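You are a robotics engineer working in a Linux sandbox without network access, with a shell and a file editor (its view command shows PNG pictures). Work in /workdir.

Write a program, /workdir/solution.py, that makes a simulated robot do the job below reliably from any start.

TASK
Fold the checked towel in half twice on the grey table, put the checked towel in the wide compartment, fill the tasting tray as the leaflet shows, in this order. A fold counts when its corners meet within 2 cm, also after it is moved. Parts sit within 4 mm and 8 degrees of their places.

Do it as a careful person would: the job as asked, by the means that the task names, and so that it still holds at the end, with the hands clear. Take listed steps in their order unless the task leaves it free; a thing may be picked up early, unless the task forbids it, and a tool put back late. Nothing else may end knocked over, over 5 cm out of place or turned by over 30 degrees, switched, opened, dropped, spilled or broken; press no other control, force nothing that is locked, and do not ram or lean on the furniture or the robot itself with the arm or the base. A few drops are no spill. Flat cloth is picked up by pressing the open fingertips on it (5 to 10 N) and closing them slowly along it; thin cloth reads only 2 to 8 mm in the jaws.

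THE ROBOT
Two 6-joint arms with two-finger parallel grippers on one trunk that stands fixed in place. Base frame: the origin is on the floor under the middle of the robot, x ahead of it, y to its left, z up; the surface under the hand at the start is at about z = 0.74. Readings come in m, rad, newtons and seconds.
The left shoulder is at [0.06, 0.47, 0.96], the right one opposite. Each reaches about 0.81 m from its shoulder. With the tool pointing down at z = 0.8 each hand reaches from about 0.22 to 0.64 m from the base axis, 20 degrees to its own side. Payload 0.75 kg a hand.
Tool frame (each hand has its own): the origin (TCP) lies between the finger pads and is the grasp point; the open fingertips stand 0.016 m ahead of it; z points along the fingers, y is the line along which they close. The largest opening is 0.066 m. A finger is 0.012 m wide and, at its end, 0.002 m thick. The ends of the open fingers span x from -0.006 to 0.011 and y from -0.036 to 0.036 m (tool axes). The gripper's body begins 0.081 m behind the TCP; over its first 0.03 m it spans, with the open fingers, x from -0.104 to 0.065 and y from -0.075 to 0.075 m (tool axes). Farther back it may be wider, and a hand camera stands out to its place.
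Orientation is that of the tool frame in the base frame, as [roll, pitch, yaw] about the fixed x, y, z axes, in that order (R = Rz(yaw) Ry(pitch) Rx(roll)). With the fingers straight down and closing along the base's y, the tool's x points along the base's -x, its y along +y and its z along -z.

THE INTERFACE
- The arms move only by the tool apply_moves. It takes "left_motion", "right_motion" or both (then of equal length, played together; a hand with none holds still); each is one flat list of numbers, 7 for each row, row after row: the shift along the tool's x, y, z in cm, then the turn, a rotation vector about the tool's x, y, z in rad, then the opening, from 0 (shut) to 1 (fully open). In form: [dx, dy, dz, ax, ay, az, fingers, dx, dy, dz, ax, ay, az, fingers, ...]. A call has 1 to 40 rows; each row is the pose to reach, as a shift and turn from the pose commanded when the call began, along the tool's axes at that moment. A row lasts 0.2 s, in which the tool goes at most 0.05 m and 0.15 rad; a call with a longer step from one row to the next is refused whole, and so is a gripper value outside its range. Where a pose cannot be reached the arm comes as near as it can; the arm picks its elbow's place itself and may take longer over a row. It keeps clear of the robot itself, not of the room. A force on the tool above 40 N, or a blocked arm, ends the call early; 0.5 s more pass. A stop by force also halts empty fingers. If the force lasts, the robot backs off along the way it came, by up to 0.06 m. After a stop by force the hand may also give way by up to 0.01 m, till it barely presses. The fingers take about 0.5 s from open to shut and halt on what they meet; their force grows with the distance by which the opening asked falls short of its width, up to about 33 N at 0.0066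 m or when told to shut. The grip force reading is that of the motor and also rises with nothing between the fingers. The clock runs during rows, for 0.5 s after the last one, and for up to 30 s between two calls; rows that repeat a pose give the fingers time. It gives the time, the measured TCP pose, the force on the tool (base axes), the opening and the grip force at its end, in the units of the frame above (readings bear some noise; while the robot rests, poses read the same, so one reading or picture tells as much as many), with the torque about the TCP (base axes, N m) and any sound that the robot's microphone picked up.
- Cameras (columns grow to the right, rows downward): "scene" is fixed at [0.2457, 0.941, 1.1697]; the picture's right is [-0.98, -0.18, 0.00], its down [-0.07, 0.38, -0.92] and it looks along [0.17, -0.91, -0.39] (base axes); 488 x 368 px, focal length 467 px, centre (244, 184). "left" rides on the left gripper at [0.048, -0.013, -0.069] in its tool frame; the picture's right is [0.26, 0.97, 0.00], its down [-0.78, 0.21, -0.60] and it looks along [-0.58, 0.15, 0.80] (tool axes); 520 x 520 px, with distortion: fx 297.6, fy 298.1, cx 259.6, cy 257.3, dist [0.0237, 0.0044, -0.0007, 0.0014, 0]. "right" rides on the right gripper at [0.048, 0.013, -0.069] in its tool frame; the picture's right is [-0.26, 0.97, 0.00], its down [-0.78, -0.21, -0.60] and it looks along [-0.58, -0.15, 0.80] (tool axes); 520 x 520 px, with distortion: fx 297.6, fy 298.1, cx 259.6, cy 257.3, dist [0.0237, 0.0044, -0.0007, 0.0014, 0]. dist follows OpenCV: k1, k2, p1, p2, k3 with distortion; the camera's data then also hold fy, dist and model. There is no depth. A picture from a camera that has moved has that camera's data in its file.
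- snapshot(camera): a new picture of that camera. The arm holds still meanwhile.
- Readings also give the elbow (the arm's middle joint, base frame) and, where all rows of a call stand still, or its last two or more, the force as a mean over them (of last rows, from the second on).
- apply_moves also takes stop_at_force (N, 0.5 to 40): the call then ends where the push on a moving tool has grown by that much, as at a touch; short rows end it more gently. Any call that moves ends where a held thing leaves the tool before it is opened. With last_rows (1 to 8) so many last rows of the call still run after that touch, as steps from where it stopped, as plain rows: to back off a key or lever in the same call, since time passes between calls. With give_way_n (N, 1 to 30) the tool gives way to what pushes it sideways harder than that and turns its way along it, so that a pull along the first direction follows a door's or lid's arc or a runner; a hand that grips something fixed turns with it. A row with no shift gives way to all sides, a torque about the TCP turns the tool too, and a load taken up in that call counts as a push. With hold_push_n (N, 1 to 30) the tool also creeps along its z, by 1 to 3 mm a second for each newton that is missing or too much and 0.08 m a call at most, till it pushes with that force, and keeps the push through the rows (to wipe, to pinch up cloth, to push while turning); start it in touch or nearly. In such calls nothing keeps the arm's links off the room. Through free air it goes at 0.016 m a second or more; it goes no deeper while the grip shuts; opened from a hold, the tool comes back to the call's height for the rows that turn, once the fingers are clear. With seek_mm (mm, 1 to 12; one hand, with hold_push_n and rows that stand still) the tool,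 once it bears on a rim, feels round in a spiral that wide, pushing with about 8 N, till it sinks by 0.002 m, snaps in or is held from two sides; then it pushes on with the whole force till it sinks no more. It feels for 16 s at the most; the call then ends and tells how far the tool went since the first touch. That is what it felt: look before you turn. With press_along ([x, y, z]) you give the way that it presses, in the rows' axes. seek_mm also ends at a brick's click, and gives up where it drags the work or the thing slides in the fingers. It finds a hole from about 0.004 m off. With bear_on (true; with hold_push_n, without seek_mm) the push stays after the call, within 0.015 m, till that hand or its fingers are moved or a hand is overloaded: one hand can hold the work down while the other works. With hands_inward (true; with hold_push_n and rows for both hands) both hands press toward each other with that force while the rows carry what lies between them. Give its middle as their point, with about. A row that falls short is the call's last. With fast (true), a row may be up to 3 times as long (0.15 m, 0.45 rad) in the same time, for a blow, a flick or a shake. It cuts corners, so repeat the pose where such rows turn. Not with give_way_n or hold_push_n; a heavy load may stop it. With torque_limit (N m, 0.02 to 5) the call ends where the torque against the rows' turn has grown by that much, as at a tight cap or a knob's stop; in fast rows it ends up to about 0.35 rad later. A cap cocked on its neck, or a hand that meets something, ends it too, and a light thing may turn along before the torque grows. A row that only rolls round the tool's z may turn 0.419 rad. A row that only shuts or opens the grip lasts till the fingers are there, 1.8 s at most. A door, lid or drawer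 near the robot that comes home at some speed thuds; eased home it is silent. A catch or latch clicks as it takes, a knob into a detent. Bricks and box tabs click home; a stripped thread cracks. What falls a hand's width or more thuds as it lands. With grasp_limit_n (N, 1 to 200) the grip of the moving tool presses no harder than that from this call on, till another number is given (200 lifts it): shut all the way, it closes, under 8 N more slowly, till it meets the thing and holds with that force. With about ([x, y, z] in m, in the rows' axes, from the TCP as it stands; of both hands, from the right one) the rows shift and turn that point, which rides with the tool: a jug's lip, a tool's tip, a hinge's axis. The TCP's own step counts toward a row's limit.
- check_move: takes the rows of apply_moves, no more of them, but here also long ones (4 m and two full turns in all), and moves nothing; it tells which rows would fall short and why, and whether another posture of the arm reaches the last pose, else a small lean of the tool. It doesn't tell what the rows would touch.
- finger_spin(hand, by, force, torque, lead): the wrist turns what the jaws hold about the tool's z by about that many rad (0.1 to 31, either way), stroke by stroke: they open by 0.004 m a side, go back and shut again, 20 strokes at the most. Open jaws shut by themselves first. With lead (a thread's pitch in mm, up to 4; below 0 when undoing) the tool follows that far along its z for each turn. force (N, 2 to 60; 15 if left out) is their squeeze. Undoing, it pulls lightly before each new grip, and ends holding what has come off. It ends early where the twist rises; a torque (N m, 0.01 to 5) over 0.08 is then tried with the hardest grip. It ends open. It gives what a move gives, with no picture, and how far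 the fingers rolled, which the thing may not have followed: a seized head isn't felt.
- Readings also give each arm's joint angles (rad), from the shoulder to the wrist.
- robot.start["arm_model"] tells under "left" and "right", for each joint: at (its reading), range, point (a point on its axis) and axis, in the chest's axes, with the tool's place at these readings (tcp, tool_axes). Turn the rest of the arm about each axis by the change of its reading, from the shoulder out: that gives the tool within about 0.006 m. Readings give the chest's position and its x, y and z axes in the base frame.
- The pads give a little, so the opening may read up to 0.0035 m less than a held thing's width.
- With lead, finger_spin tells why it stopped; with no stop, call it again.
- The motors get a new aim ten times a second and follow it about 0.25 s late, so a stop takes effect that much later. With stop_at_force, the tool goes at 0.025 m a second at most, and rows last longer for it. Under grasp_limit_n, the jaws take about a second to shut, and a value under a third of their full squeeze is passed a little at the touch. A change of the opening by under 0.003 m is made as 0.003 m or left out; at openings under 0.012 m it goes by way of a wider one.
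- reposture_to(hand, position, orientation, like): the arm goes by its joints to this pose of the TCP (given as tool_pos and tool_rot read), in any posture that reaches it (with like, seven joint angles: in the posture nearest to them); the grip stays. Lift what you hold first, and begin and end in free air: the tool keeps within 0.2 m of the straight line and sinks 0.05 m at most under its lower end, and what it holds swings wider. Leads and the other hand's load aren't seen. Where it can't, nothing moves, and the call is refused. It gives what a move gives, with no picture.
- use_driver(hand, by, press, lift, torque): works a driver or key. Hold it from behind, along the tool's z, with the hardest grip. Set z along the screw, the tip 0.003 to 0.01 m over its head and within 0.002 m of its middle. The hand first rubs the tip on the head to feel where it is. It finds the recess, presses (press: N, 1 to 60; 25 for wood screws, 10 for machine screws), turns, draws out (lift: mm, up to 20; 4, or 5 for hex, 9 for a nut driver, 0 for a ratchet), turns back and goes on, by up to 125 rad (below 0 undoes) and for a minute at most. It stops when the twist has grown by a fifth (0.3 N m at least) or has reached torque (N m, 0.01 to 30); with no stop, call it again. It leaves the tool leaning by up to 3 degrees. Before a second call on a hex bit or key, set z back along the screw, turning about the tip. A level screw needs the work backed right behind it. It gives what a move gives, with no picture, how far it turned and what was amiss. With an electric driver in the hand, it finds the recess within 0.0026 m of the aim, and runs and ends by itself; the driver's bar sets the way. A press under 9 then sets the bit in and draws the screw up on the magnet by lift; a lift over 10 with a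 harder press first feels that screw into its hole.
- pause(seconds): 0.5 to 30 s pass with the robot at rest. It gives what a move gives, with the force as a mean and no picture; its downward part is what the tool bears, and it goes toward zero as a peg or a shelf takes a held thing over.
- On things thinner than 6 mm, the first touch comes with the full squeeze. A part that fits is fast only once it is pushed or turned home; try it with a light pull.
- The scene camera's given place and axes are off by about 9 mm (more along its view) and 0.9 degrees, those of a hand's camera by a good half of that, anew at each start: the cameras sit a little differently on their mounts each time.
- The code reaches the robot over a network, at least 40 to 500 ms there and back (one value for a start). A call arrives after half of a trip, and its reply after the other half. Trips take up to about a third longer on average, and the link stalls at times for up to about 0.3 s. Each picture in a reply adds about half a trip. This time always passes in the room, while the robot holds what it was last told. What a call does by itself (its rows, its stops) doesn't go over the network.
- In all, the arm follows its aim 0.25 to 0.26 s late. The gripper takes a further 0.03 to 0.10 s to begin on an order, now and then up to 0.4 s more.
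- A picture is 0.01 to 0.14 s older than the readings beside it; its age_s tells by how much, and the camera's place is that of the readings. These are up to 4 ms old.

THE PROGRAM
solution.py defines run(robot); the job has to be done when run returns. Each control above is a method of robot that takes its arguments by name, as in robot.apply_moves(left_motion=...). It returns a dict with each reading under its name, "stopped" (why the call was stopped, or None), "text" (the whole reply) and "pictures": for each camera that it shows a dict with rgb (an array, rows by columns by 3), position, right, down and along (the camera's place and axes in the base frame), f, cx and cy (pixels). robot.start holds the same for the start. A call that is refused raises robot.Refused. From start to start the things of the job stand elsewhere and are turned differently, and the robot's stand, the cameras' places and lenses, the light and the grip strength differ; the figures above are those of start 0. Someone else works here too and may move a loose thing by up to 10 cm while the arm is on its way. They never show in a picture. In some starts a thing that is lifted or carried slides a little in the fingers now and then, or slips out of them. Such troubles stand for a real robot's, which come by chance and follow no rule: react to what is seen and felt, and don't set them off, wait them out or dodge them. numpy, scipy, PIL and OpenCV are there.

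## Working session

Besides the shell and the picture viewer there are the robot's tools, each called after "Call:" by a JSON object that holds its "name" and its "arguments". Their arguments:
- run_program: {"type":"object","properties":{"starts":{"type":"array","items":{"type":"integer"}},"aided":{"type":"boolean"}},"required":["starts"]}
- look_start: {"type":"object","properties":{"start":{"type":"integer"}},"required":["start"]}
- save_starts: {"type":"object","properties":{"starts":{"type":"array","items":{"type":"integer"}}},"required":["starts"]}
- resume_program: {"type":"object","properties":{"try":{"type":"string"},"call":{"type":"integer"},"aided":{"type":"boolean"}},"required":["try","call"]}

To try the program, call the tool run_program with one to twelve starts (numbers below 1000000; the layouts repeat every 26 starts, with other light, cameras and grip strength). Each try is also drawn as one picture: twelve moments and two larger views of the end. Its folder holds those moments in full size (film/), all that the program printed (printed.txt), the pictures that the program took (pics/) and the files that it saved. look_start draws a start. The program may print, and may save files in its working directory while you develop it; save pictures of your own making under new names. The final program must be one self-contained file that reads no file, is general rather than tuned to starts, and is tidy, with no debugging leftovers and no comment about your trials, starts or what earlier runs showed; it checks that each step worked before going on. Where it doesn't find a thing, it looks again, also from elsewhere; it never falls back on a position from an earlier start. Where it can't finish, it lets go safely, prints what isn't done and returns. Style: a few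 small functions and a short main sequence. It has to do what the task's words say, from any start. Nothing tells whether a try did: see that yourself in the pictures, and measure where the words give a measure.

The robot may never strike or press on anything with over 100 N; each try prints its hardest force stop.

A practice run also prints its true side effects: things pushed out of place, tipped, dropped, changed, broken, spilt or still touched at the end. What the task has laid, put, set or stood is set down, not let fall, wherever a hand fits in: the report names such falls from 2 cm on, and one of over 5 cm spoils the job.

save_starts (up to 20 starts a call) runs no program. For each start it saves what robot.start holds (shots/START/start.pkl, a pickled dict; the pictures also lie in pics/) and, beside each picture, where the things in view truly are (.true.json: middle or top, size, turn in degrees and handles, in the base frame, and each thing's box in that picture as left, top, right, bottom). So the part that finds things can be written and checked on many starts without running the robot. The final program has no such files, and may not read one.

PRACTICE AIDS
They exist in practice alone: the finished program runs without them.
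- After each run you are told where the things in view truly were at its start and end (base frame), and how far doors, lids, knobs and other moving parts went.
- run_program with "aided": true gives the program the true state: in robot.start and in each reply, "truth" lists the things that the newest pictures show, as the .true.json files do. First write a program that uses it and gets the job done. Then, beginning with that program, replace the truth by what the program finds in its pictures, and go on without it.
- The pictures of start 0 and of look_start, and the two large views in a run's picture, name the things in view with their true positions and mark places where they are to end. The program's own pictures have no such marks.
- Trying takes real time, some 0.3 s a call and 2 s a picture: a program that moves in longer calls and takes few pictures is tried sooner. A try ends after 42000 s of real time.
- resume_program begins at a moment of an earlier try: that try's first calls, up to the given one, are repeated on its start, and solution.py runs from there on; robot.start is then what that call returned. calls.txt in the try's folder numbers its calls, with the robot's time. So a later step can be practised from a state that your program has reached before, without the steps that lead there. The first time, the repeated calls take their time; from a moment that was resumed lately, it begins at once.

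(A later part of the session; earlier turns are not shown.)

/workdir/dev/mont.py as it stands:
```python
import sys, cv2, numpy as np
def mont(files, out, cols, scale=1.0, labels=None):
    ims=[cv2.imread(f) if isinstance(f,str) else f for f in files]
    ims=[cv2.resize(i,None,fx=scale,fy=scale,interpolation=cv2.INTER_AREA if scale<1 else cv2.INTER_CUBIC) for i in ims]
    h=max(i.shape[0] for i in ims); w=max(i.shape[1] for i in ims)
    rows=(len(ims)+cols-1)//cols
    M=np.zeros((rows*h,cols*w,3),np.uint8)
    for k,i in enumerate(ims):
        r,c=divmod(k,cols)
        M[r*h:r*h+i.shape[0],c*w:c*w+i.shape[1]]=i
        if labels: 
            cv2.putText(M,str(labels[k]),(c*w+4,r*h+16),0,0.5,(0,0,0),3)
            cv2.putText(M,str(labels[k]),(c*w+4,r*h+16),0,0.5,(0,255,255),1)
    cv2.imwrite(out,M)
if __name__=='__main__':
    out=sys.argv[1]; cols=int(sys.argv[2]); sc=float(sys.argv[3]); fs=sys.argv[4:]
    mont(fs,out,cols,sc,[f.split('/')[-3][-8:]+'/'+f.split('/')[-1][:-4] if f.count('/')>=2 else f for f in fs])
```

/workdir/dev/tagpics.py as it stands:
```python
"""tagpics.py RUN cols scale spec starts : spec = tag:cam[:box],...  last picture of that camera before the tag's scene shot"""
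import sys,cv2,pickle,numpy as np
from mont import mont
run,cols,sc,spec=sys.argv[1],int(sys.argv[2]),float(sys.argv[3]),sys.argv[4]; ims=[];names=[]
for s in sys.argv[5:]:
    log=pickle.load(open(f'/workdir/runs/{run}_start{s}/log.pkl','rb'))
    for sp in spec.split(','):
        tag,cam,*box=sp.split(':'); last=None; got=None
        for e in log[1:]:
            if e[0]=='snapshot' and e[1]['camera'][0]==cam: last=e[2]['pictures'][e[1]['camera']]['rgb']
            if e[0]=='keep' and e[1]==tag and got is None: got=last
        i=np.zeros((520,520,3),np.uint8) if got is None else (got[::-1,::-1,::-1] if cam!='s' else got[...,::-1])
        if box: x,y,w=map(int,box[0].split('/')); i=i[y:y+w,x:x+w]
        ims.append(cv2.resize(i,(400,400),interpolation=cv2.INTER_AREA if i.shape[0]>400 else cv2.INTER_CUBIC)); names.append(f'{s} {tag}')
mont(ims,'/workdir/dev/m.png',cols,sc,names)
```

Call:
{"name": "run_program", "arguments": {"starts": [0,1,2,3,4,5,6,9,10,17,20,25], "aided": true}}

```text
start 0: the program ran to its end; ended at 128 s after 76 calls; force stops 0; side effects: none; picture: runs/025_start0/film.png
truly, at the start (base frame, m): checked towel middle [0.386, 0.019, 0.741], its own corners [[0.231, -0.188, 0.741], [0.532, -0.186, 0.741], [0.535, 0.216, 0.741], [0.233, 0.214, 0.742]], 100% lying open; grey table top [0.585, -0.05, 0.74], turned -90.0 degrees; wide compartment top [0.41, -0.396, 0.748], turned -90.0 degrees; honey pot middle [0.7, 0.238, 0.77], turned 88.0 degrees; honey dipper middle [0.509, 0.302, 0.803], turned -83.0 degrees; pot lid middle [0.434, 0.385, 0.753], turned 16.0 degrees; pale honey jar middle [0.325, 0.314, 0.765], turned 99.0 degrees; amber honey jar middle [0.415, 0.292, 0.765], turned 18.0 degrees; dark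 honey jar middle [0.494, 0.485, 0.765], turned 90.0 degrees; tasting tray middle [0.41, -0.355, 0.755], turned -90.0 degrees; dipper stand middle [0.509, 0.302, 0.755], turned -83.0 degrees
truly, at the end (base frame, m): checked towel middle [0.397, -0.409, 0.753], its own corners [[0.308, -0.342, 0.755], [0.298, -0.339, 0.751], [0.304, -0.332, 0.751], [0.309, -0.328, 0.749]], 26% lying open; grey table top [0.585, -0.05, 0.74], turned -90.0 degrees; wide compartment top [0.41, -0.396, 0.748], turned -90.0 degrees; honey pot middle [0.7, 0.238, 0.77], turned 88.0 degrees; honey dipper middle [0.509, 0.302, 0.803], turned -83.0 degrees; pot lid middle [0.434, 0.385, 0.753], turned 16.0 degrees; pale honey jar middle [0.325, 0.314, 0.765], turned 99.0 degrees; amber honey jar middle [0.415, 0.292, 0.765], turned 18.0 degrees; dark honey jar middle [0.494, 0.485, 0.765], turned 90.0 degrees; tasting tray middle [0.41, -0.355, 0.755], turned -90.0 degrees; dipper stand middle [0.509, 0.302, 0.755], turned -83.0 degrees; tray leaflet middle [0.773, -0.062, 0.873], turned -103.0 degrees

start 1: the program ran to its end; ended at 165 s after 93 calls; force stops 0; side effects: none; picture: runs/025_start1/film.png
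truly, at the start (base frame, m): checked towel middle [0.48, 0.02, 0.741], its own corners [[0.328, -0.19, 0.741], [0.629, -0.183, 0.741], [0.625, 0.22, 0.741], [0.324, 0.213, 0.742]], 100% lying open; grey table top [0.585, -0.05, 0.74], turned -90.0 degrees; wide compartment top [0.41, -0.396, 0.748], turned -90.0 degrees; honey pot middle [0.614, 0.449, 0.77], turned -18.0 degrees; honey dipper middle [0.644, 0.265, 0.803], turned -70.0 degrees; pot lid middle [0.452, 0.298, 0.753], turned -119.0 degrees; pale honey jar middle [0.333, 0.37, 0.765], turned 72.0 degrees; amber honey jar middle [0.756, 0.31, 0.765], turned 130.0 degrees; dark honey jar middle [0.284, 0.282, 0.765], turned 132.0 degrees; tasting tray middle [0.41, -0.355, 0.755], turned -90.0 degrees; folded teal t-shirt middle [0.44, 1.047, 0.771], turned -89.0 degrees
truly, at the end (base frame, m): checked towel middle [0.387, -0.39, 0.754], its own corners [[0.31, -0.305, 0.759], [0.316, -0.292, 0.767], [0.333, -0.289, 0.774], [0.343, -0.292, 0.77]], 28% lying open; grey table top [0.585, -0.05, 0.74], turned -90.0 degrees; wide compartment top [0.41, -0.396, 0.748], turned -90.0 degrees; honey dipper middle [0.644, 0.265, 0.803], turned -70.0 degrees; pot lid middle [0.452, 0.298, 0.753], turned -119.0 degrees; pale honey jar middle [0.333, 0.37, 0.765], turned 72.0 degrees; amber honey jar middle [0.756, 0.31, 0.765], turned 130.0 degrees; dark honey jar middle [0.284, 0.282, 0.765], turned 132.0 degrees; tasting tray middle [0.41, -0.355, 0.755], turned -90.0 degrees; dipper stand middle [0.644, 0.265, 0.755], turned -70.0 degrees

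start 2: the program ran to its end; ended at 138 s after 75 calls; force stops 0; side effects: none; picture: runs/025_start2/film.png
truly, at the start (base frame, m): checked towel middle [0.42, 0.031, 0.741], its own corners [[0.262, -0.174, 0.741], [0.563, -0.177, 0.741], [0.572, 0.226, 0.741], [0.27, 0.229, 0.742]], 100% lying open; grey table top [0.585, -0.05, 0.74], turned -90.0 degrees; wide compartment top [0.41, -0.396, 0.748], turned -90.0 degrees; honey pot middle [0.365, 0.304, 0.77], turned -171.0 degrees; honey dipper middle [0.666, 0.231, 0.803], turned -117.0 degrees; pot lid middle [0.309, 0.447, 0.753], turned 61.0 degrees; pale honey jar middle [0.483, 0.307, 0.765], turned 149.0 degrees; amber honey jar middle [0.667, 0.34, 0.765], turned 56.0 degrees; dark honey jar middle [0.457, 0.492, 0.765], turned 52.0 degrees; tasting tray middle [0.41, -0.355, 0.755], turned -90.0 degrees; folded teal t-shirt middle [0.44, 1.047, 0.771], turned -89.0 degrees; folded teal t-shirt middle [0.432, 1.05, 0.75], turned -91.0 degrees
truly, at the end (base frame, m): checked towel middle [0.42, -0.399, 0.756], its own corners [[0.503, -0.337, 0.754], [0.325, -0.344, 0.753], [0.33, -0.332, 0.751], [0.322, -0.332, 0.749]], 26% lying open; grey table top [0.585, -0.05, 0.74], turned -90.0 degrees; wide compartment top [0.41, -0.396, 0.748], turned -90.0 degrees; honey pot middle [0.365, 0.304, 0.77], turned -171.0 degrees; honey dipper middle [0.666, 0.231, 0.803], turned -117.0 degrees; pot lid middle [0.309, 0.447, 0.753], turned 61.0 degrees; pale honey jar middle [0.483, 0.307, 0.765], turned 149.0 degrees; amber honey jar middle [0.667, 0.34, 0.765], turned 56.0 degrees; dark honey jar middle [0.457, 0.492, 0.765], turned 52.0 degrees; tasting tray middle [0.41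, -0.355, 0.755], turned -90.0 degrees; dipper stand middle [0.666, 0.231, 0.755], turned -117.0 degrees

start 3: the program ran to its end; ended at 162 s after 89 calls; force stops 0; side effects: none; picture: runs/025_start3/film.png
truly, at the start (base frame, m): checked towel middle [0.488, 0.018, 0.741], its own corners [[0.335, -0.191, 0.741], [0.637, -0.185, 0.741], [0.634, 0.217, 0.741], [0.333, 0.212, 0.742]], 100% lying open; grey table top [0.635, -0.05, 0.74], turned -90.0 degrees; wide compartment top [0.46, -0.396, 0.748], turned -90.0 degrees; honey pot middle [0.486, 0.451, 0.77], turned 77.0 degrees; honey dipper middle [0.536, 0.269, 0.803], turned -107.0 degrees; pot lid middle [0.63, 0.417, 0.753], turned 37.0 degrees; pale honey jar middle [0.763, 0.255, 0.765], turned -23.0 degrees; amber honey jar middle [0.444, 0.35, 0.765], turned -157.0 degrees; dark honey jar middle [0.79, 0.327, 0.765], turned 4.0 degrees; dipper stand middle [0.536, 0.269, 0.755], turned -107.0 degrees; tasting tray middle [0.46, -0.355, 0.755], turned -90.0 degrees
truly, at the end (base frame, m): checked towel middle [0.438, -0.391, 0.758], its own corners [[0.384, -0.305, 0.76], [0.389, -0.296, 0.765], [0.402, -0.293, 0.771], [0.405, -0.295, 0.766]], 24% lying open; grey table top [0.635, -0.05, 0.74], turned -90.0 degrees; wide compartment top [0.46, -0.396, 0.748], turned -90.0 degrees; honey pot middle [0.486, 0.451, 0.77], turned 77.0 degrees; honey dipper middle [0.536, 0.269, 0.803], turned -107.0 degrees; pot lid middle [0.63, 0.417, 0.753], turned 37.0 degrees; pale honey jar middle [0.763, 0.255, 0.765], turned -23.0 degrees; amber honey jar middle [0.444, 0.35, 0.765], turned -157.0 degrees; tasting tray middle [0.46, -0.355, 0.755], turned -90.0 degrees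; dipper stand middle [0.536, 0.269, 0.755], turned -107.0 degrees; tray leaflet middle [0.826, -0.063, 0.873], turned -93.0 degrees

start 4: the program ran to its end; ended at 143 s after 79 calls; force stops 0; side effects: none; picture: runs/025_start4/film.png
truly, at the start (base frame, m): checked towel middle [0.462, 0.022, 0.741], its own corners [[0.3, -0.18, 0.741], [0.601, -0.188, 0.741], [0.617, 0.215, 0.741], [0.316, 0.223, 0.742]], 100% lying open; grey table top [0.585, -0.05, 0.74], turned -90.0 degrees; wide compartment top [0.41, -0.396, 0.748], turned -90.0 degrees; honey pot middle [0.474, 0.424, 0.77], turned -62.0 degrees; honey dipper middle [0.674, 0.144, 0.803], turned -103.0 degrees; pot lid middle [0.487, 0.31, 0.753], turned 34.0 degrees; pale honey jar middle [0.394, 0.392, 0.765], turned -95.0 degrees; amber honey jar middle [0.397, 0.304, 0.765], turned -113.0 degrees; dark honey jar middle [0.296, 0.408, 0.765], turned -2.0 degrees; dipper stand middle [0.674, 0.144, 0.755], turned -103.0 degrees; tasting tray middle [0.41, -0.355, 0.755], turned -90.0 degrees
truly, at the end (base frame, m): checked towel middle [0.406, -0.402, 0.756], its own corners [[0.319, -0.334, 0.756], [0.32, -0.326, 0.752], [0.324, -0.329, 0.75], [0.327, -0.325, 0.749]], 24% lying open; grey table top [0.585, -0.05, 0.74], turned -90.0 degrees; wide compartment top [0.41, -0.396, 0.748], turned -90.0 degrees; honey pot middle [0.474, 0.424, 0.77], turned -62.0 degrees; honey dipper middle [0.674, 0.144, 0.803], turned -103.0 degrees; pot lid middle [0.487, 0.31, 0.753], turned 34.0 degrees; pale honey jar middle [0.394, 0.392, 0.765], turned -95.0 degrees; amber honey jar middle [0.397, 0.304, 0.765], turned -113.0 degrees; dark honey jar middle [0.296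, 0.408, 0.765], turned -2.0 degrees; tasting tray middle [0.41, -0.355, 0.755], turned -90.0 degrees; dipper stand middle [0.674, 0.144, 0.755], turned -103.0 degrees; tray leaflet middle [0.728, -0.188, 0.873], turned -89.0 degrees

start 5: the program ran to its end; ended at 155 s after 92 calls; force stops 0; side effects: none; picture: runs/025_start5/film.png
truly, at the start (base frame, m): checked towel middle [0.514, -0.023, 0.741], its own corners [[0.365, -0.235, 0.741], [0.666, -0.224, 0.741], [0.657, 0.178, 0.741], [0.356, 0.168, 0.742]], 100% lying open; grey table top [0.635, -0.1, 0.74], turned -90.0 degrees; wide compartment top [0.46, -0.446, 0.748], turned -90.0 degrees; honey pot middle [0.649, 0.358, 0.77], turned 107.0 degrees; honey dipper middle [0.721, 0.198, 0.803], turned -127.0 degrees; pot lid middle [0.458, 0.286, 0.753], turned 85.0 degrees; pale honey jar middle [0.402, 0.378, 0.765], turned -133.0 degrees; amber honey jar middle [0.536, 0.369, 0.765], turned -144.0 degrees; dark honey jar middle [0.325, 0.239, 0.765], turned 150.0 degrees; tasting tray middle [0.46, -0.405, 0.755], turned -90.0 degrees
truly, at the end (base frame, m): checked towel middle [0.457, -0.454, 0.757], its own corners [[0.36, -0.4, 0.75], [0.365, -0.38, 0.749], [0.369, -0.387, 0.749], [0.371, -0.385, 0.749]], 23% lying open; grey table top [0.635, -0.1, 0.74], turned -90.0 degrees; wide compartment top [0.46, -0.446, 0.748], turned -90.0 degrees; honey pot middle [0.649, 0.358, 0.77], turned 107.0 degrees; pot lid middle [0.458, 0.286, 0.753], turned 85.0 degrees; pale honey jar middle [0.402, 0.378, 0.765], turned -133.0 degrees; amber honey jar middle [0.536, 0.369, 0.765], turned -144.0 degrees; dark honey jar middle [0.325, 0.239, 0.765], turned 150.0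 degrees; tasting tray middle [0.46, -0.405, 0.755], turned -90.0 degrees; tray leaflet middle [0.802, -0.264, 0.873], turned -85.0 degrees

start 6: the program ran to its end; ended at 135 s after 79 calls; force stops 0; side effects: none; picture: runs/025_start6/film.png
truly, at the start (base frame, m): checked towel middle [0.556, 0.013, 0.741], its own corners [[0.4, -0.194, 0.741], [0.701, -0.193, 0.741], [0.706, 0.209, 0.741], [0.404, 0.209, 0.742]], 100% lying open; grey table top [0.685, -0.05, 0.74], turned -90.0 degrees; wide compartment top [0.51, -0.396, 0.748], turned -90.0 degrees; honey pot middle [0.712, 0.362, 0.77], turned -171.0 degrees; honey dipper middle [0.719, 0.259, 0.803], turned -101.0 degrees; pot lid middle [0.537, 0.307, 0.753], turned -68.0 degrees; pale honey jar middle [0.455, 0.451, 0.765], turned -21.0 degrees; amber honey jar middle [0.452, 0.299, 0.765], turned -83.0 degrees; dark honey jar middle [0.384, 0.385, 0.765], turned -101.0 degrees; tasting tray middle [0.51, -0.355, 0.755], turned -90.0 degrees
truly, at the end (base frame, m): checked towel middle [0.504, -0.414, 0.753], its own corners [[0.408, -0.342, 0.754], [0.413, -0.338, 0.752], [0.415, -0.337, 0.751], [0.421, -0.33, 0.749]], 26% lying open; grey table top [0.685, -0.05, 0.74], turned -90.0 degrees; wide compartment top [0.51, -0.396, 0.748], turned -90.0 degrees; honey pot middle [0.712, 0.362, 0.77], turned -171.0 degrees; honey dipper middle [0.719, 0.259, 0.803], turned -101.0 degrees; pot lid middle [0.537, 0.307, 0.753], turned -68.0 degrees; pale honey jar middle [0.455, 0.451, 0.765], turned -21.0 degrees; amber honey jar middle [0.452, 0.299, 0.765], turned -83.0 degrees; dark honey jar middle [0.384, 0.385, 0.765], turned -101.0 degrees; tasting tray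 middle [0.51, -0.355, 0.755], turned -90.0 degrees; dipper stand middle [0.719, 0.259, 0.755], turned -101.0 degrees; tray leaflet middle [0.866, -0.03, 0.873], turned -73.0 degrees

start 9: the program ran to its end; ended at 160 s after 76 calls; force stops 0; side effects: none; picture: runs/025_start9/film.png
truly, at the start (base frame, m): checked towel middle [0.492, 0.026, 0.741], its own corners [[0.342, -0.185, 0.741], [0.644, -0.175, 0.741], [0.635, 0.227, 0.741], [0.334, 0.217, 0.742]], 100% lying open; grey table top [0.635, -0.05, 0.74], turned -90.0 degrees; wide compartment top [0.46, -0.396, 0.748], turned -90.0 degrees; honey pot middle [0.457, 0.305, 0.77], turned 117.0 degrees; honey dipper middle [0.745, 0.237, 0.803], turned -91.0 degrees; pot lid middle [0.557, 0.351, 0.753], turned 171.0 degrees; pale honey jar middle [0.63, 0.435, 0.765], turned 59.0 degrees; amber honey jar middle [0.382, 0.456, 0.765], turned -79.0 degrees; dark honey jar middle [0.334, 0.383, 0.765], turned -154.0 degrees; tasting tray middle [0.46, -0.355, 0.755], turned -90.0 degrees; dipper stand middle [0.745, 0.237, 0.755], turned -91.0 degrees
truly, at the end (base frame, m): checked towel middle [0.455, -0.407, 0.752], its own corners [[0.367, -0.33, 0.754], [0.364, -0.325, 0.752], [0.364, -0.33, 0.751], [0.374, -0.323, 0.749]], 27% lying open; grey table top [0.635, -0.05, 0.74], turned -90.0 degrees; wide compartment top [0.46, -0.396, 0.748], turned -90.0 degrees; honey pot middle [0.457, 0.305, 0.77], turned 117.0 degrees; honey dipper middle [0.745, 0.237, 0.803], turned -91.0 degrees; pot lid middle [0.557, 0.351, 0.753], turned 171.0 degrees; pale honey jar middle [0.63, 0.435, 0.765], turned 59.0 degrees; amber honey jar middle [0.382, 0.456, 0.765],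 turned -79.0 degrees; dark honey jar middle [0.334, 0.383, 0.765], turned -154.0 degrees; tasting tray middle [0.46, -0.355, 0.755], turned -90.0 degrees; dipper stand middle [0.745, 0.237, 0.755], turned -91.0 degrees; tray leaflet middle [0.782, -0.237, 0.873], turned -83.0 degrees

start 10: the program ran to its end; ended at 137 s after 77 calls; force stops 0; side effects: none; picture: runs/025_start10/film.png
truly, at the start (base frame, m): checked towel middle [0.452, 0.021, 0.741], its own corners [[0.284, -0.176, 0.741], [0.585, -0.193, 0.741], [0.613, 0.209, 0.741], [0.312, 0.226, 0.742]], 100% lying open; grey table top [0.585, -0.05, 0.74], turned -90.0 degrees; wide compartment top [0.41, -0.396, 0.748], turned -90.0 degrees; honey pot middle [0.518, 0.412, 0.77], turned 23.0 degrees; honey dipper middle [0.709, 0.218, 0.803], turned -79.0 degrees; pot lid middle [0.411, 0.337, 0.753], turned -27.0 degrees; pale honey jar middle [0.432, 0.421, 0.765], turned -64.0 degrees; amber honey jar middle [0.3, 0.295, 0.765], turned 69.0 degrees; dark honey jar middle [0.354, 0.461, 0.765], turned -122.0 degrees; tasting tray middle [0.41, -0.355, 0.755], turned -90.0 degrees
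truly, at the end (base frame, m): checked towel middle [0.406, -0.403, 0.755], its own corners [[0.317, -0.337, 0.754], [0.317, -0.324, 0.752], [0.319, -0.326, 0.75], [0.327, -0.32, 0.749]], 25% lying open; grey table top [0.585, -0.05, 0.74], turned -90.0 degrees; wide compartment top [0.41, -0.396, 0.748], turned -90.0 degrees; honey pot middle [0.518, 0.412, 0.77], turned 23.0 degrees; honey dipper middle [0.709, 0.218, 0.803], turned -79.0 degrees; pot lid middle [0.411, 0.337, 0.753], turned -27.0 degrees; pale honey jar middle [0.432, 0.421, 0.765], turned -64.0 degrees; amber honey jar middle [0.3, 0.295, 0.765], turned 69.0 degrees; dark honey jar middle [0.354, 0.461, 0.765], turned -122.0 degrees; tasting tray middle [0.41, -0.355, 0.755], turned -90.0 degrees; dipper stand middle [0.709, 0.218, 0.755], turned -79.0 degrees; tray leaflet middle [0.76, -0.054, 0.873], turned -89.0 degrees

start 17: the program ran to its end; ended at 156 s after 92 calls; force stops 0; side effects: none; picture: runs/025_start17/film.png
truly, at the start (base frame, m): checked towel middle [0.484, -0.037, 0.741], its own corners [[0.326, -0.243, 0.741], [0.628, -0.244, 0.741], [0.635, 0.158, 0.741], [0.334, 0.16, 0.742]], 100% lying open; grey table top [0.635, -0.1, 0.74], turned -90.0 degrees; wide compartment top [0.46, -0.446, 0.748], turned -90.0 degrees; honey pot middle [0.521, 0.413, 0.77], turned -81.0 degrees; honey dipper middle [0.683, 0.183, 0.803], turned -72.0 degrees; pot lid middle [0.527, 0.272, 0.753], turned -164.0 degrees; pale honey jar middle [0.408, 0.313, 0.765], turned 177.0 degrees; amber honey jar middle [0.334, 0.268, 0.765], turned 162.0 degrees; dark honey jar middle [0.689, 0.263, 0.765], turned -5.0 degrees; folded teal t-shirt middle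 [0.49, 0.997, 0.771], turned -89.0 degrees; tasting tray middle [0.46, -0.405, 0.755], turned -90.0 degrees; folded teal t-shirt middle [0.482, 1.0, 0.75], turned -91.0 degrees
truly, at the end (base frame, m): checked towel middle [0.451, -0.462, 0.754], its own corners [[0.355, -0.399, 0.753], [0.354, -0.39, 0.751], [0.361, -0.385, 0.751], [0.367, -0.379, 0.749]], 26% lying open; grey table top [0.635, -0.1, 0.74], turned -90.0 degrees; wide compartment top [0.46, -0.446, 0.748], turned -90.0 degrees; honey pot middle [0.521, 0.413, 0.77], turned -81.0 degrees; honey dipper middle [0.683, 0.183, 0.803], turned -72.0 degrees; pot lid middle [0.527, 0.272, 0.753], turned -164.0 degrees; pale honey jar middle [0.408, 0.313, 0.765], turned 177.0 degrees; amber honey jar middle [0.334, 0.268, 0.765], turned 162.0 degrees; dark honey jar middle [0.689, 0.263, 0.765], turned -5.0 degrees; tasting tray middle [0.46, -0.405, 0.755], turned -90.0 degrees; dipper stand middle [0.683, 0.183, 0.755], turned -72.0 degrees; tray leaflet middle [0.813, -0.201, 0.873], turned -70.0 degrees

start 20: the program ran to its end; ended at 143 s after 75 calls; force stops 0; side effects: none; picture: runs/025_start20/film.png
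truly, at the start (base frame, m): checked towel middle [0.447, 0.02, 0.741], its own corners [[0.3, -0.193, 0.741], [0.601, -0.179, 0.741], [0.588, 0.223, 0.741], [0.287, 0.21, 0.742]], 100% lying open; grey table top [0.585, -0.05, 0.74], turned -90.0 degrees; wide compartment top [0.41, -0.396, 0.748], turned -90.0 degrees; honey pot middle [0.726, 0.386, 0.77], turned -169.0 degrees; honey dipper middle [0.573, 0.295, 0.803], turned -95.0 degrees; pot lid middle [0.527, 0.444, 0.753], turned 7.0 degrees; pale honey jar middle [0.353, 0.395, 0.765], turned -54.0 degrees; amber honey jar middle [0.528, 0.364, 0.765], turned 175.0 degrees; dark honey jar middle [0.398, 0.282, 0.765], turned 155.0 degrees; tasting tray middle [0.41, -0.355, 0.755], turned -90.0 degrees; folded teal t-shirt middle [0.44, 1.047, 0.771], turned -89.0 degrees; folded teal t-shirt middle [0.431, 1.05, 0.75], turned -91.0 degrees
truly, at the end (base frame, m): checked towel middle [0.402, -0.407, 0.754], its own corners [[0.308, -0.339, 0.755], [0.307, -0.332, 0.752], [0.31, -0.334, 0.751], [0.318, -0.327, 0.749]], 26% lying open; grey table top [0.585, -0.05, 0.74], turned -90.0 degrees; wide compartment top [0.41, -0.396, 0.748], turned -90.0 degrees; honey pot middle [0.726, 0.386, 0.77], turned -169.0 degrees; honey dipper middle [0.573, 0.295, 0.803], turned -95.0 degrees; pot lid middle [0.527, 0.444, 0.753], turned 7.0 degrees; pale honey jar middle [0.353, 0.395, 0.765], turned -54.0 degrees; amber honey jar middle [0.528, 0.364, 0.765], turned 175.0 degrees; dark honey jar middle [0.398, 0.282, 0.765], turned 155.0 degrees; tasting tray middle [0.41, -0.355, 0.755], turned -90.0 degrees; dipper stand middle [0.573, 0.296, 0.755], turned -95.0 degrees; tray leaflet middle [0.776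, -0.027, 0.873], turned -96.0 degrees

start 25: the program ran to its end; ended at 131 s after 60 calls; force stops 0; side effects: none; picture: runs/025_start25/film.png
truly, at the start (base frame, m): checked towel middle [0.487, 0.017, 0.741], its own corners [[0.325, -0.185, 0.741], [0.627, -0.193, 0.741], [0.642, 0.21, 0.741], [0.341, 0.217, 0.742]], 100% lying open; grey table top [0.685, -0.05, 0.74], turned -90.0 degrees; wide compartment top [0.51, -0.396, 0.748], turned -90.0 degrees; honey pot middle [0.547, 0.467, 0.77], turned -123.0 degrees; honey dipper middle [0.704, 0.311, 0.803], turned -97.0 degrees; pot lid middle [0.408, 0.492, 0.753], turned -160.0 degrees; pale honey jar middle [0.397, 0.319, 0.765], turned 118.0 degrees; amber honey jar middle [0.72, 0.419, 0.765], turned -68.0 degrees; dark honey jar middle [0.603, 0.321, 0.765], turned 67.0 degrees; tasting tray middle [0.51, -0.355, 0.755], turned -90.0 degrees
truly, at the end (base frame, m): checked towel middle [0.495, -0.065, 0.746], its own corners [[0.456, 0.032, 0.748], [0.464, 0.043, 0.744], [0.453, 0.048, 0.743], [0.456, 0.042, 0.741]], 27% lying open; grey table top [0.685, -0.05, 0.74], turned -90.0 degrees; wide compartment top [0.51, -0.396, 0.748], turned -90.0 degrees; honey pot middle [0.547, 0.467, 0.77], turned -123.0 degrees; honey dipper middle [0.704, 0.311, 0.803], turned -97.0 degrees; pot lid middle [0.408, 0.492, 0.753], turned -160.0 degrees; pale honey jar middle [0.397, 0.319, 0.765], turned 118.0 degrees; amber honey jar middle [0.72, 0.419, 0.765], turned -68.0 degrees; dark honey jar middle [0.603, 0.321, 0.765], turned 67.0 degrees; tasting tray middle [0.51, -0.355, 0.755], turned -90.0 degrees; dipper stand middle [0.704, 0.311, 0.755], turned -97.0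 degrees; tray leaflet middle [0.792, 0.024, 0.873], turned -89.0 degrees
```

```bash
cd /workdir/dev; python3 rep2.py 025 0 1 2 3 4 5 6 9 10 17 20 25
```

```text
0 {'lift': 0.06}; w[0.0021,0.0023]; fold1 R 9,6 L 0,6; w[0.0046]; top c2 413,-8; see 2 (1+2j) -7 1.41; hang[82.5,45.0] -2.0 1.2; see 0 (-3-4j) -6 0.73; 
   fold2 [18] c0 -8,-10 c1 -1,5 c3 -1,-5 @413,-8 dz8; w[0.0032]; 
   lift [14] c0 9,-4 c1 -4,-2 c3 5,0 @284,21 dz8; 
   end [16] c0 4,-10 c1 -6,-7 c3 5,4 @304,-332 dz6;
1 {'lift': 0.085,'probe': (0.02,0.009,0.6,28,0.004)}; w[0.002,0.002]; fold1 R 10,7 L 5,9; w[0.0067]; top c2 413,8; see 2 (1+5j) -1 1.45; hang[82.5,33.0] -2.0 1.6; 
   fold2 [20] c0 -11,12 c1 0,10 c3 -5,-6 @415,39 dz5; w[0.0025]; 
   laid [19] c0 -9,-14 c1 -10,-3 c3 7,-5 @268,24 dz5; w[0.0049]; 
   lift [19] c0 -8,-15 c1 -10,-4 c3 7,-5 @263,22 dz5; 
   end [37] c0 -23,-16 c1 -17,-3 c3 10,-3 @333,-289 dz15;
2 {'lift': 0.11}; w[0.0042,0.0024]; fold1 R 6,6 L 4,5; w[0.0019]; top c2 423,28; see 2 (4+1j) -4 1.39; hang[80.7,37.7] 4.0 0.9; see 0 (119+210j) 0 0.6; 
   fold2 [240] c0 -103,-208 c1 5,-1 c3 -9,13 @423,28 dz7; see 0 (-180+159j) 76 0.42; w[0.004]; 
   lift [242] c0 200,-122 c1 2,2 c3 -14,-9 @320,41 dz13; see 0 (-159+13j) 75 0.41; 
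   end [181] c0 173,-5 c1 -5,-12 c3 -8,0 @330,-332 dz5;
3 {'lift': 0.06,'probe': (0.02,0.009,0.6,28,0.004)}; w[0.002,0.0023]; fold1 R 12,6 L 6,6; w[0.0041]; top c2 475,-3; see 2 (2+3j) -4 1.4; hang[88.5,39.0] -2.0 1.0; 
   fold2 [15] c0 -8,9 c1 6,3 c3 -7,-4 @478,21 dz4; w[0.0031]; 
   laid [14] c0 -3,-3 c1 -3,5 c3 5,-6 @310,26 dz5; w[0.0029]; 
   lift [13] c0 -2,-9 c1 -5,1 c3 6,-6 @308,13 dz5; see 0 (-9+1j) 87 0.09; t_away_towel(both_arms(robot)); <run_path>.Failed: the folded towel is not where it was laid;
4 {'lift': 0.085}; w[0.002,0.002]; fold1 R 5,6 L 3,5; w[0.0048]; top c2 416,14; see 2 (3+6j) 0 1.38; hang[87.3,30.5] -1.0 0.9; 
   fold2 [14] c0 -2,3 c1 6,3 c3 -4,-6 @416,17 dz7; w[0.009]; 
   lift [13] c0 -3,-1 c1 -4,6 c3 5,-3 @304,20 dz8; 
   end [14] c0 -5,-5 c1 -4,3 c3 3,4 @324,-329 dz7;
5 {'lift': 0.11,'probe': (0.02,0.009,0.6,28,0.004)}; w[0.0022,0.0022]; fold1 R 9,5 L 6,5; w[0.0043]; top c2 477,-7; see 2 (2+3j) -1 1.45; hang[85.3,32.5] -1.0 1.6; 
   fold2 [16] c0 -3,2 c1 7,2 c3 -7,-4 @478,5 dz5; w[0.0072]; 
   laid [15] c0 -3,-7 c1 -3,6 c3 5,-6 @354,-40 dz5; w[0.0065]; 
   lift [16] c0 -2,-8 c1 -3,7 c3 5,-6 @355,-40 dz5; 
   end [21] c0 -9,-13 c1 -4,7 c3 2,2 @369,-387 dz1;
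6 {'lift': 0.06}; w[0.0021,0.0026]; fold1 R 7,8 L -1,7; w[0.0045]; top c2 524,15; see 2 (3-1j) 0 1.39; hang[83.3,32.5] -1.0 1.6; 
   fold2 [20] c0 -10,8 c1 4,1 c3 1,-7 @522,26 dz6; w[0.0059]; 
   lift [13] c0 -5,-3 c1 0,3 c3 7,0 @417,34 dz5; 
   end [18] c0 -7,-5 c1 -2,-1 c3 6,7 @415,-337 dz5;
9 {'lift': 0.085}; w[0.002,0.002]; fold1 R 19,9 L 5,10; w[0.0061]; top c2 482,13; see 2 (-1+2j) -1 1.38; hang[79.4,41.0] 5.0 1.5; 
   fold2 [21] c0 -11,-3 c1 9,-1 c3 -6,-9 @480,19 dz6; w[0.0037]; 
   lift [18] c0 3,-9 c1 1,9 c3 9,-4 @355,21 dz5; 
   end [12] c0 3,0 c1 0,5 c3 10,7 @364,-330 dz5;
10 {'lift': 0.11}; w[0.0019,0.0022]; fold1 R 15,7 L 6,8; w[0.0042]; top c2 421,12; see 2 (3+1j) 0 1.38; hang[85.3,30.5] -1.0 1.5; 
   fold2 [19] c0 -13,-1 c1 4,2 c3 -7,-8 @422,17 dz10; w[0.0092]; 
   lift [16] c0 2,-11 c1 -2,4 c3 8,-4 @299,21 dz8; 
   end [20] c0 -2,-11 c1 -2,2 c3 8,6 @319,-326 dz5;
17 {'lift': 0.06,'probe': (0.02,0.009,0.6,28,0.004)}; w[0.0021,0.0023]; fold1 R 8,6 L 3,7; w[0.0042]; top c2 472,-10; see 2 (1+2j) 0 1.39; hang[85.3,32.5] -1.0 1.4; 
   fold2 [12] c0 -4,-2 c1 4,3 c3 -3,-6 @472,-9 dz5; w[0.0063]; 
   laid [12] c0 1,-7 c1 -3,2 c3 7,-3 @358,-38 dz5; w[0.0048]; 
   lift [11] c0 0,-6 c1 -4,2 c3 6,-1 @360,-37 dz5; 
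   end [24] c0 -6,-14 c1 -7,-5 c3 6,6 @361,-385 dz4;
20 {'lift': 0.085}; w[0.0045,0.0022]; fold1 R 8,6 L 3,7; w[0.0045]; top c2 427,13; see 2 (1+3j) 0 1.39; hang[83.3,32.5] -1.0 1.6; see 0 (-1-5j) 1 0.75; 
   fold2 [12] c0 -7,0 c1 3,2 c3 -4,-7 @427,14 dz6; see 0 (8-2j) 86 0.7; w[0.0083]; 
   lift [12] c0 0,-5 c1 -2,4 c3 7,-3 @308,31 dz6; 
   end [17] c0 -2,-5 c1 -3,2 c3 8,7 @310,-334 dz6;
25 {'lift': 0.11}; w[0.002,0.0023]; fold1 R 10,7 L 3,7; w[0.0038]; top c2 535,-5; see 2 (1+2j) -5 1.34; hang[84.5,45.0] -2.0 0.8; see 0 (3+1j) -3 0.45; 
   fold2 [25] c0 -13,-17 c1 1,-20 c3 -4,-6 @535,1 dz13; see 0 (-23-20j) 75 0.15; <run_path>.Failed: the folded towel is not where it was laid;
```

```bash
cd /workdir/dev
for s in 1 3 17 4; do echo == $s; grep -A12 "^twisted" ../runs/025_start$s/out.txt | cut -c1-200 | head -14; done; python3 tagpics.py 025 6 0.66 probe:r,laid:r,lift:r,over:s,in:s,end:r 1 3 17 5
```

```text
== 1
twisted 107.8 n 61 top 0.767 open 0.27 gaps | [[253, 18, 746], [254, 29, 744], [264, 28, 742], [270, 23, 741]]
   pressed 66 [2.4, 0.9, 2.7]
   pinch 67 [3.3, 5.4, 7.1] [0.0025]
probe 121.2 n 70 top 0.788 open 0.26 gaps | [[253, 16, 746], [253, 27, 744], [263, 27, 742], [270, 22, 741]]
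  see 0 (53-8j) 84 0.88
laid 128.7 n 76 top 0.769 open 0.28 gaps | [[259, 10, 746], [258, 21, 743], [268, 24, 743], [275, 19, 741]]
   pressed 80 [0.7, 0.5, 1.9]
   pinch 81 [3.1, -0.7, 5.9] [0.0049]
lift 140.9 n 84 top 0.791 open 0.25 gaps | [[255, 7, 746], [253, 18, 743], [263, 22, 743], [270, 17, 741]]
over 146.2 n 86 top 0.839 open 0.25 gaps | [[301, -243, 766], [301, -229, 764], [317, -219, 765], [326, -222, 763]]
in 149.1 n 88 top 0.787 open 0.26 gaps | [[315, -305, 760], [317, -292, 767], [333, -288, 774], [343, -291, 770]]
  see 0 (42-23j) 75 0.89
end 164.0 n 93 top 0.774 open 0.28 gaps | [[310, -305, 759], [316, -292, 767], [333, -289, 774], [343, -292, 770]]
== 3
twisted 112.5 n 59 top 0.769 open 0.27 gaps | [[308, 23, 746], [308, 32, 744], [312, 27, 742], [317, 20, 741]]
   pressed 63 [0.2, 1.7, 2.3]
   pinch 64 [2.3, 4.0, 6.9] [0.0031]
probe 125.9 n 67 top 0.774 open 0.27 gaps | [[304, 23, 746], [304, 31, 744], [308, 26, 742], [313, 20, 741]]
  see 0 (52-1j) 87 0.81
laid 133.5 n 73 top 0.768 open 0.27 gaps | [[307, 23, 746], [307, 31, 744], [310, 26, 742], [315, 20, 741]]
   pressed 77 [1.8, 0.7, 1.9]
   pinch 78 [8.1, -0.4, 7.0] [0.0029]
lift 146.9 n 81 top 0.789 open 0.25 gaps | [[306, 4, 746], [303, 14, 744], [308, 13, 742], [314, 7, 741]]
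over 152.9 n 83 top 0.812 open 0.23 gaps | [[363, -230, 768], [366, -218, 766], [376, -209, 765], [379, -214, 763]]
in 156.2 n 85 top 0.796 open 0.22 gaps | [[385, -306, 760], [389, -296, 765], [401, -292, 771], [404, -295, 766]]
  see 0 (-9+1j) 87 0.09
t_away_towel(both_arms(robot))
== 17
twisted 107.4 n 61 top 0.77 open 0.27 gaps | [[357, -29, 746], [353, -21, 744], [357, -24, 742], [363, -28, 741]]
   pressed 65 [-0.4, 1.9, 1.6]
   pinch 66 [2.8, -2.5, 5.4] [0.0063]
probe 118.9 n 69 top 0.794 open 0.25 gaps | [[358, -35, 746], [354, -25, 744], [357, -29, 742], [363, -32, 741]]
  see 0 (7-2j) 87 0.97
laid 126.0 n 75 top 0.771 open 0.27 gaps | [[359, -45, 746], [355, -36, 744], [358, -38, 742], [365, -41, 741]]
   pressed 79 [3.5, 1.7, 0.8]
   pinch 80 [6.8, -3.7, 3.1] [0.0048]
lift 137.6 n 83 top 0.791 open 0.25 gaps | [[360, -43, 746], [356, -35, 744], [360, -37, 742], [366, -38, 741]]
over 142.6 n 85 top 0.814 open 0.24 gaps | [[354, -328, 771], [351, -319, 764], [358, -314, 762], [362, -310, 761]]
in 145.3 n 87 top 0.782 open 0.25 gaps | [[356, -399, 753], [354, -391, 751], [361, -386, 751], [367, -379, 749]]
  see 0 (10+47j) 89 0.77
end 155.8 n 92 top 0.78 open 0.26 gaps | [[355, -399, 753], [354, -390, 751], [361, -385, 751], [367, -379, 749]]
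== 4
twisted 116.1 n 62 top 0.771 open 0.27 gaps | [[299, 12, 748], [299, 19, 744], [303, 14, 742], [308, 10, 741]]
   pressed 66 [1.6, 2.6, 0.5]
   pinch 67 [5.2, -3.4, 2.9] [0.009]
lift 128.7 n 70 top 0.79 open 0.26 gaps | [[301, 19, 749], [300, 26, 744], [304, 20, 742], [309, 17, 741]]
over 134.4 n 72 top 0.841 open 0.22 gaps | [[312, -285, 778], [310, -276, 765], [315, -278, 764], [318, -275, 763]]
in 137.4 n 74 top 0.785 open 0.24 gaps | [[320, -334, 757], [320, -326, 752], [324, -329, 750], [327, -325, 749]]
  see 0 (-4-2j) 88 0.91
end 142.3 n 79 top 0.787 open 0.24 gaps | [[319, -334, 756], [320, -326, 752], [324, -329, 750], [327, -325, 749]]
```

View /workdir/dev/m.png

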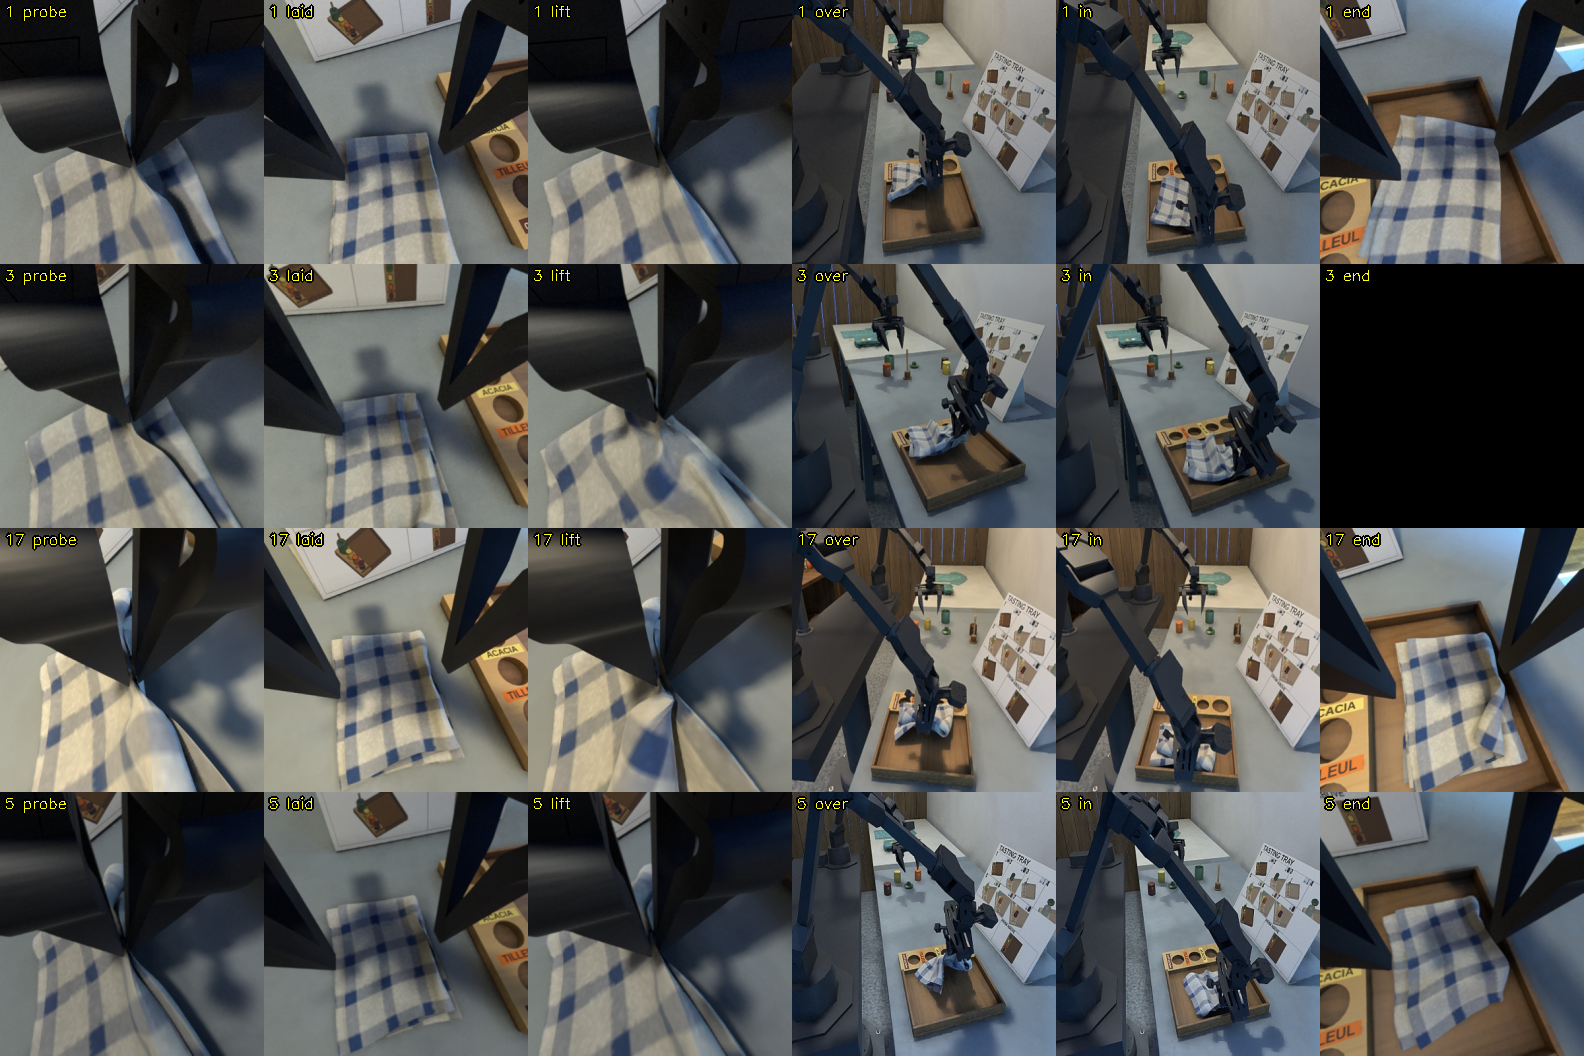

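```bash
cd /workdir/dev; for s in 0 1 2 3 4 5 6 9 10 17 20 25; do echo "$s $(grep -A4 '^fold1' ../runs/025_start$s/out.txt | tail -4 | cut -c1-100| sed 's/top [0-9. ]*n [0-9]* top [0-9.]* open [0-9.]* gaps//' | tr '\n' ';' | tr -s ' ') $(grep hang ../runs/025_start$s/out.txt | cut -c12-30)"; done; python3 tagpics.py 025 6 0.66 top:l:150/60/260,down:l:150/160/260,fold2:r 25 0 2 1 10 9 3 6
```

```text
0  see 1 (-4-0j) -4 1.44; pressed 36 [3.0, 2.6, 0.8]; pinch 37 [0.4, 1.3, 2.2] [0.0046]; | [[400, -211, 896], [398, -220, 897], [413, -8, 742], [411, ; [82.5, 45.0] -2.0 1
1  see 1 (-1+2j) -2 1.45; pressed 38 [2.9, 0.9, 2.0]; pinch 39 [6.7, -1.9, 3.4] [0.0067]; | [[399, -219, 894], [409, -221, 897], [413, 8, 743], [408, 2, ; [82.5, 33.0] -2.0 1
2  see 1 (-2+3j) -2 1.44; pressed 35 [1.7, 0.3, 0.3]; pinch 36 [4.0, 1.2, 2.8] [0.0019]; | [[278, -216, 763], [382, -236, 887], [423, 28, 743], [414, ; [80.7, 37.7] 4.0 0.
3  see 1 (-3+3j) -2 1.46; pressed 36 [0.2, 0.8, 1.5]; pinch 37 [1.9, 1.0, 3.8] [0.0041]; | [[440, -234, 912], [462, -226, 903], [475, -3, 743], [468, ; [88.5, 39.0] -2.0 1
4  see 1 (-3+2j) -3 1.42; pressed 39 [-0.3, 0.7, 0.1]; pinch 40 [2.6, -3.0, 1.9] [0.0048]; | [[374, -236, 901], [385, -238, 898], [416, 14, 743], [412, ; [87.3, 30.5] -1.0 0
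5  see 1 (-0+1j) -2 1.44; pressed 36 [1.3, 1.5, 1.3]; pinch 38 [0.7, -5.0, 4.0] [0.0043]; | [[445, -244, 907], [453, -245, 906], [477, -7, 743], [470, ; [85.3, 32.5] -1.0 1
6  see 1 (2+0j) -2 1.43; pressed 38 [1.1, -0.3, 0.6]; pinch 39 [7.5, -2.7, 1.9] [0.0045]; | [[510, -216, 895], [518, -217, 900], [524, 15, 742], [525, 8; [83.3, 32.5] -1.0 1
9  see 1 (1+1j) -2 1.44; pressed 36 [1.1, 2.4, 0.5]; pinch 37 [2.2, 0.1, 2.1] [0.0061]; | [[444, -214, 906], [461, -221, 908], [482, 13, 742], [475, 3; [79.4, 41.0] 5.0 1.
10  see 1 (2+1j) -2 1.39; pressed 36 [0.6, 0.4, 0.6]; pinch 37 [4.4, -2.5, 2.1] [0.0042]; | [[396, -222, 891], [412, -226, 887], [421, 12, 743], [415, 5; [85.3, 30.5] -1.0 1
17  see 1 (2+1j) -2 1.49; pressed 38 [-0.3, -0.0, 1.1]; pinch 39 [2.2, -5.9, 2.5] [0.0042]; | [[438, -251, 899], [449, -251, 897], [472, -10, 742], [469, ; [85.3, 32.5] -1.0 1
20  see 1 (3-1j) -2 1.22; pressed 35 [2.2, 1.1, 1.2]; pinch 36 [5.3, -2.5, 3.1] [0.0045]; | [[409, -217, 900], [414, -218, 900], [427, 13, 742], [424, ; [83.3, 32.5] -1.0 1
25  see 1 (4+3j) -3 1.42; pressed 38 [0.9, 0.2, -0.2]; pinch 39 [5.2, -3.3, 1.9] [0.0038]; | [[509, -209, 882], [511, -215, 884], [535, -5, 742], [531, ; [84.5, 45.0] -2.0 0
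```

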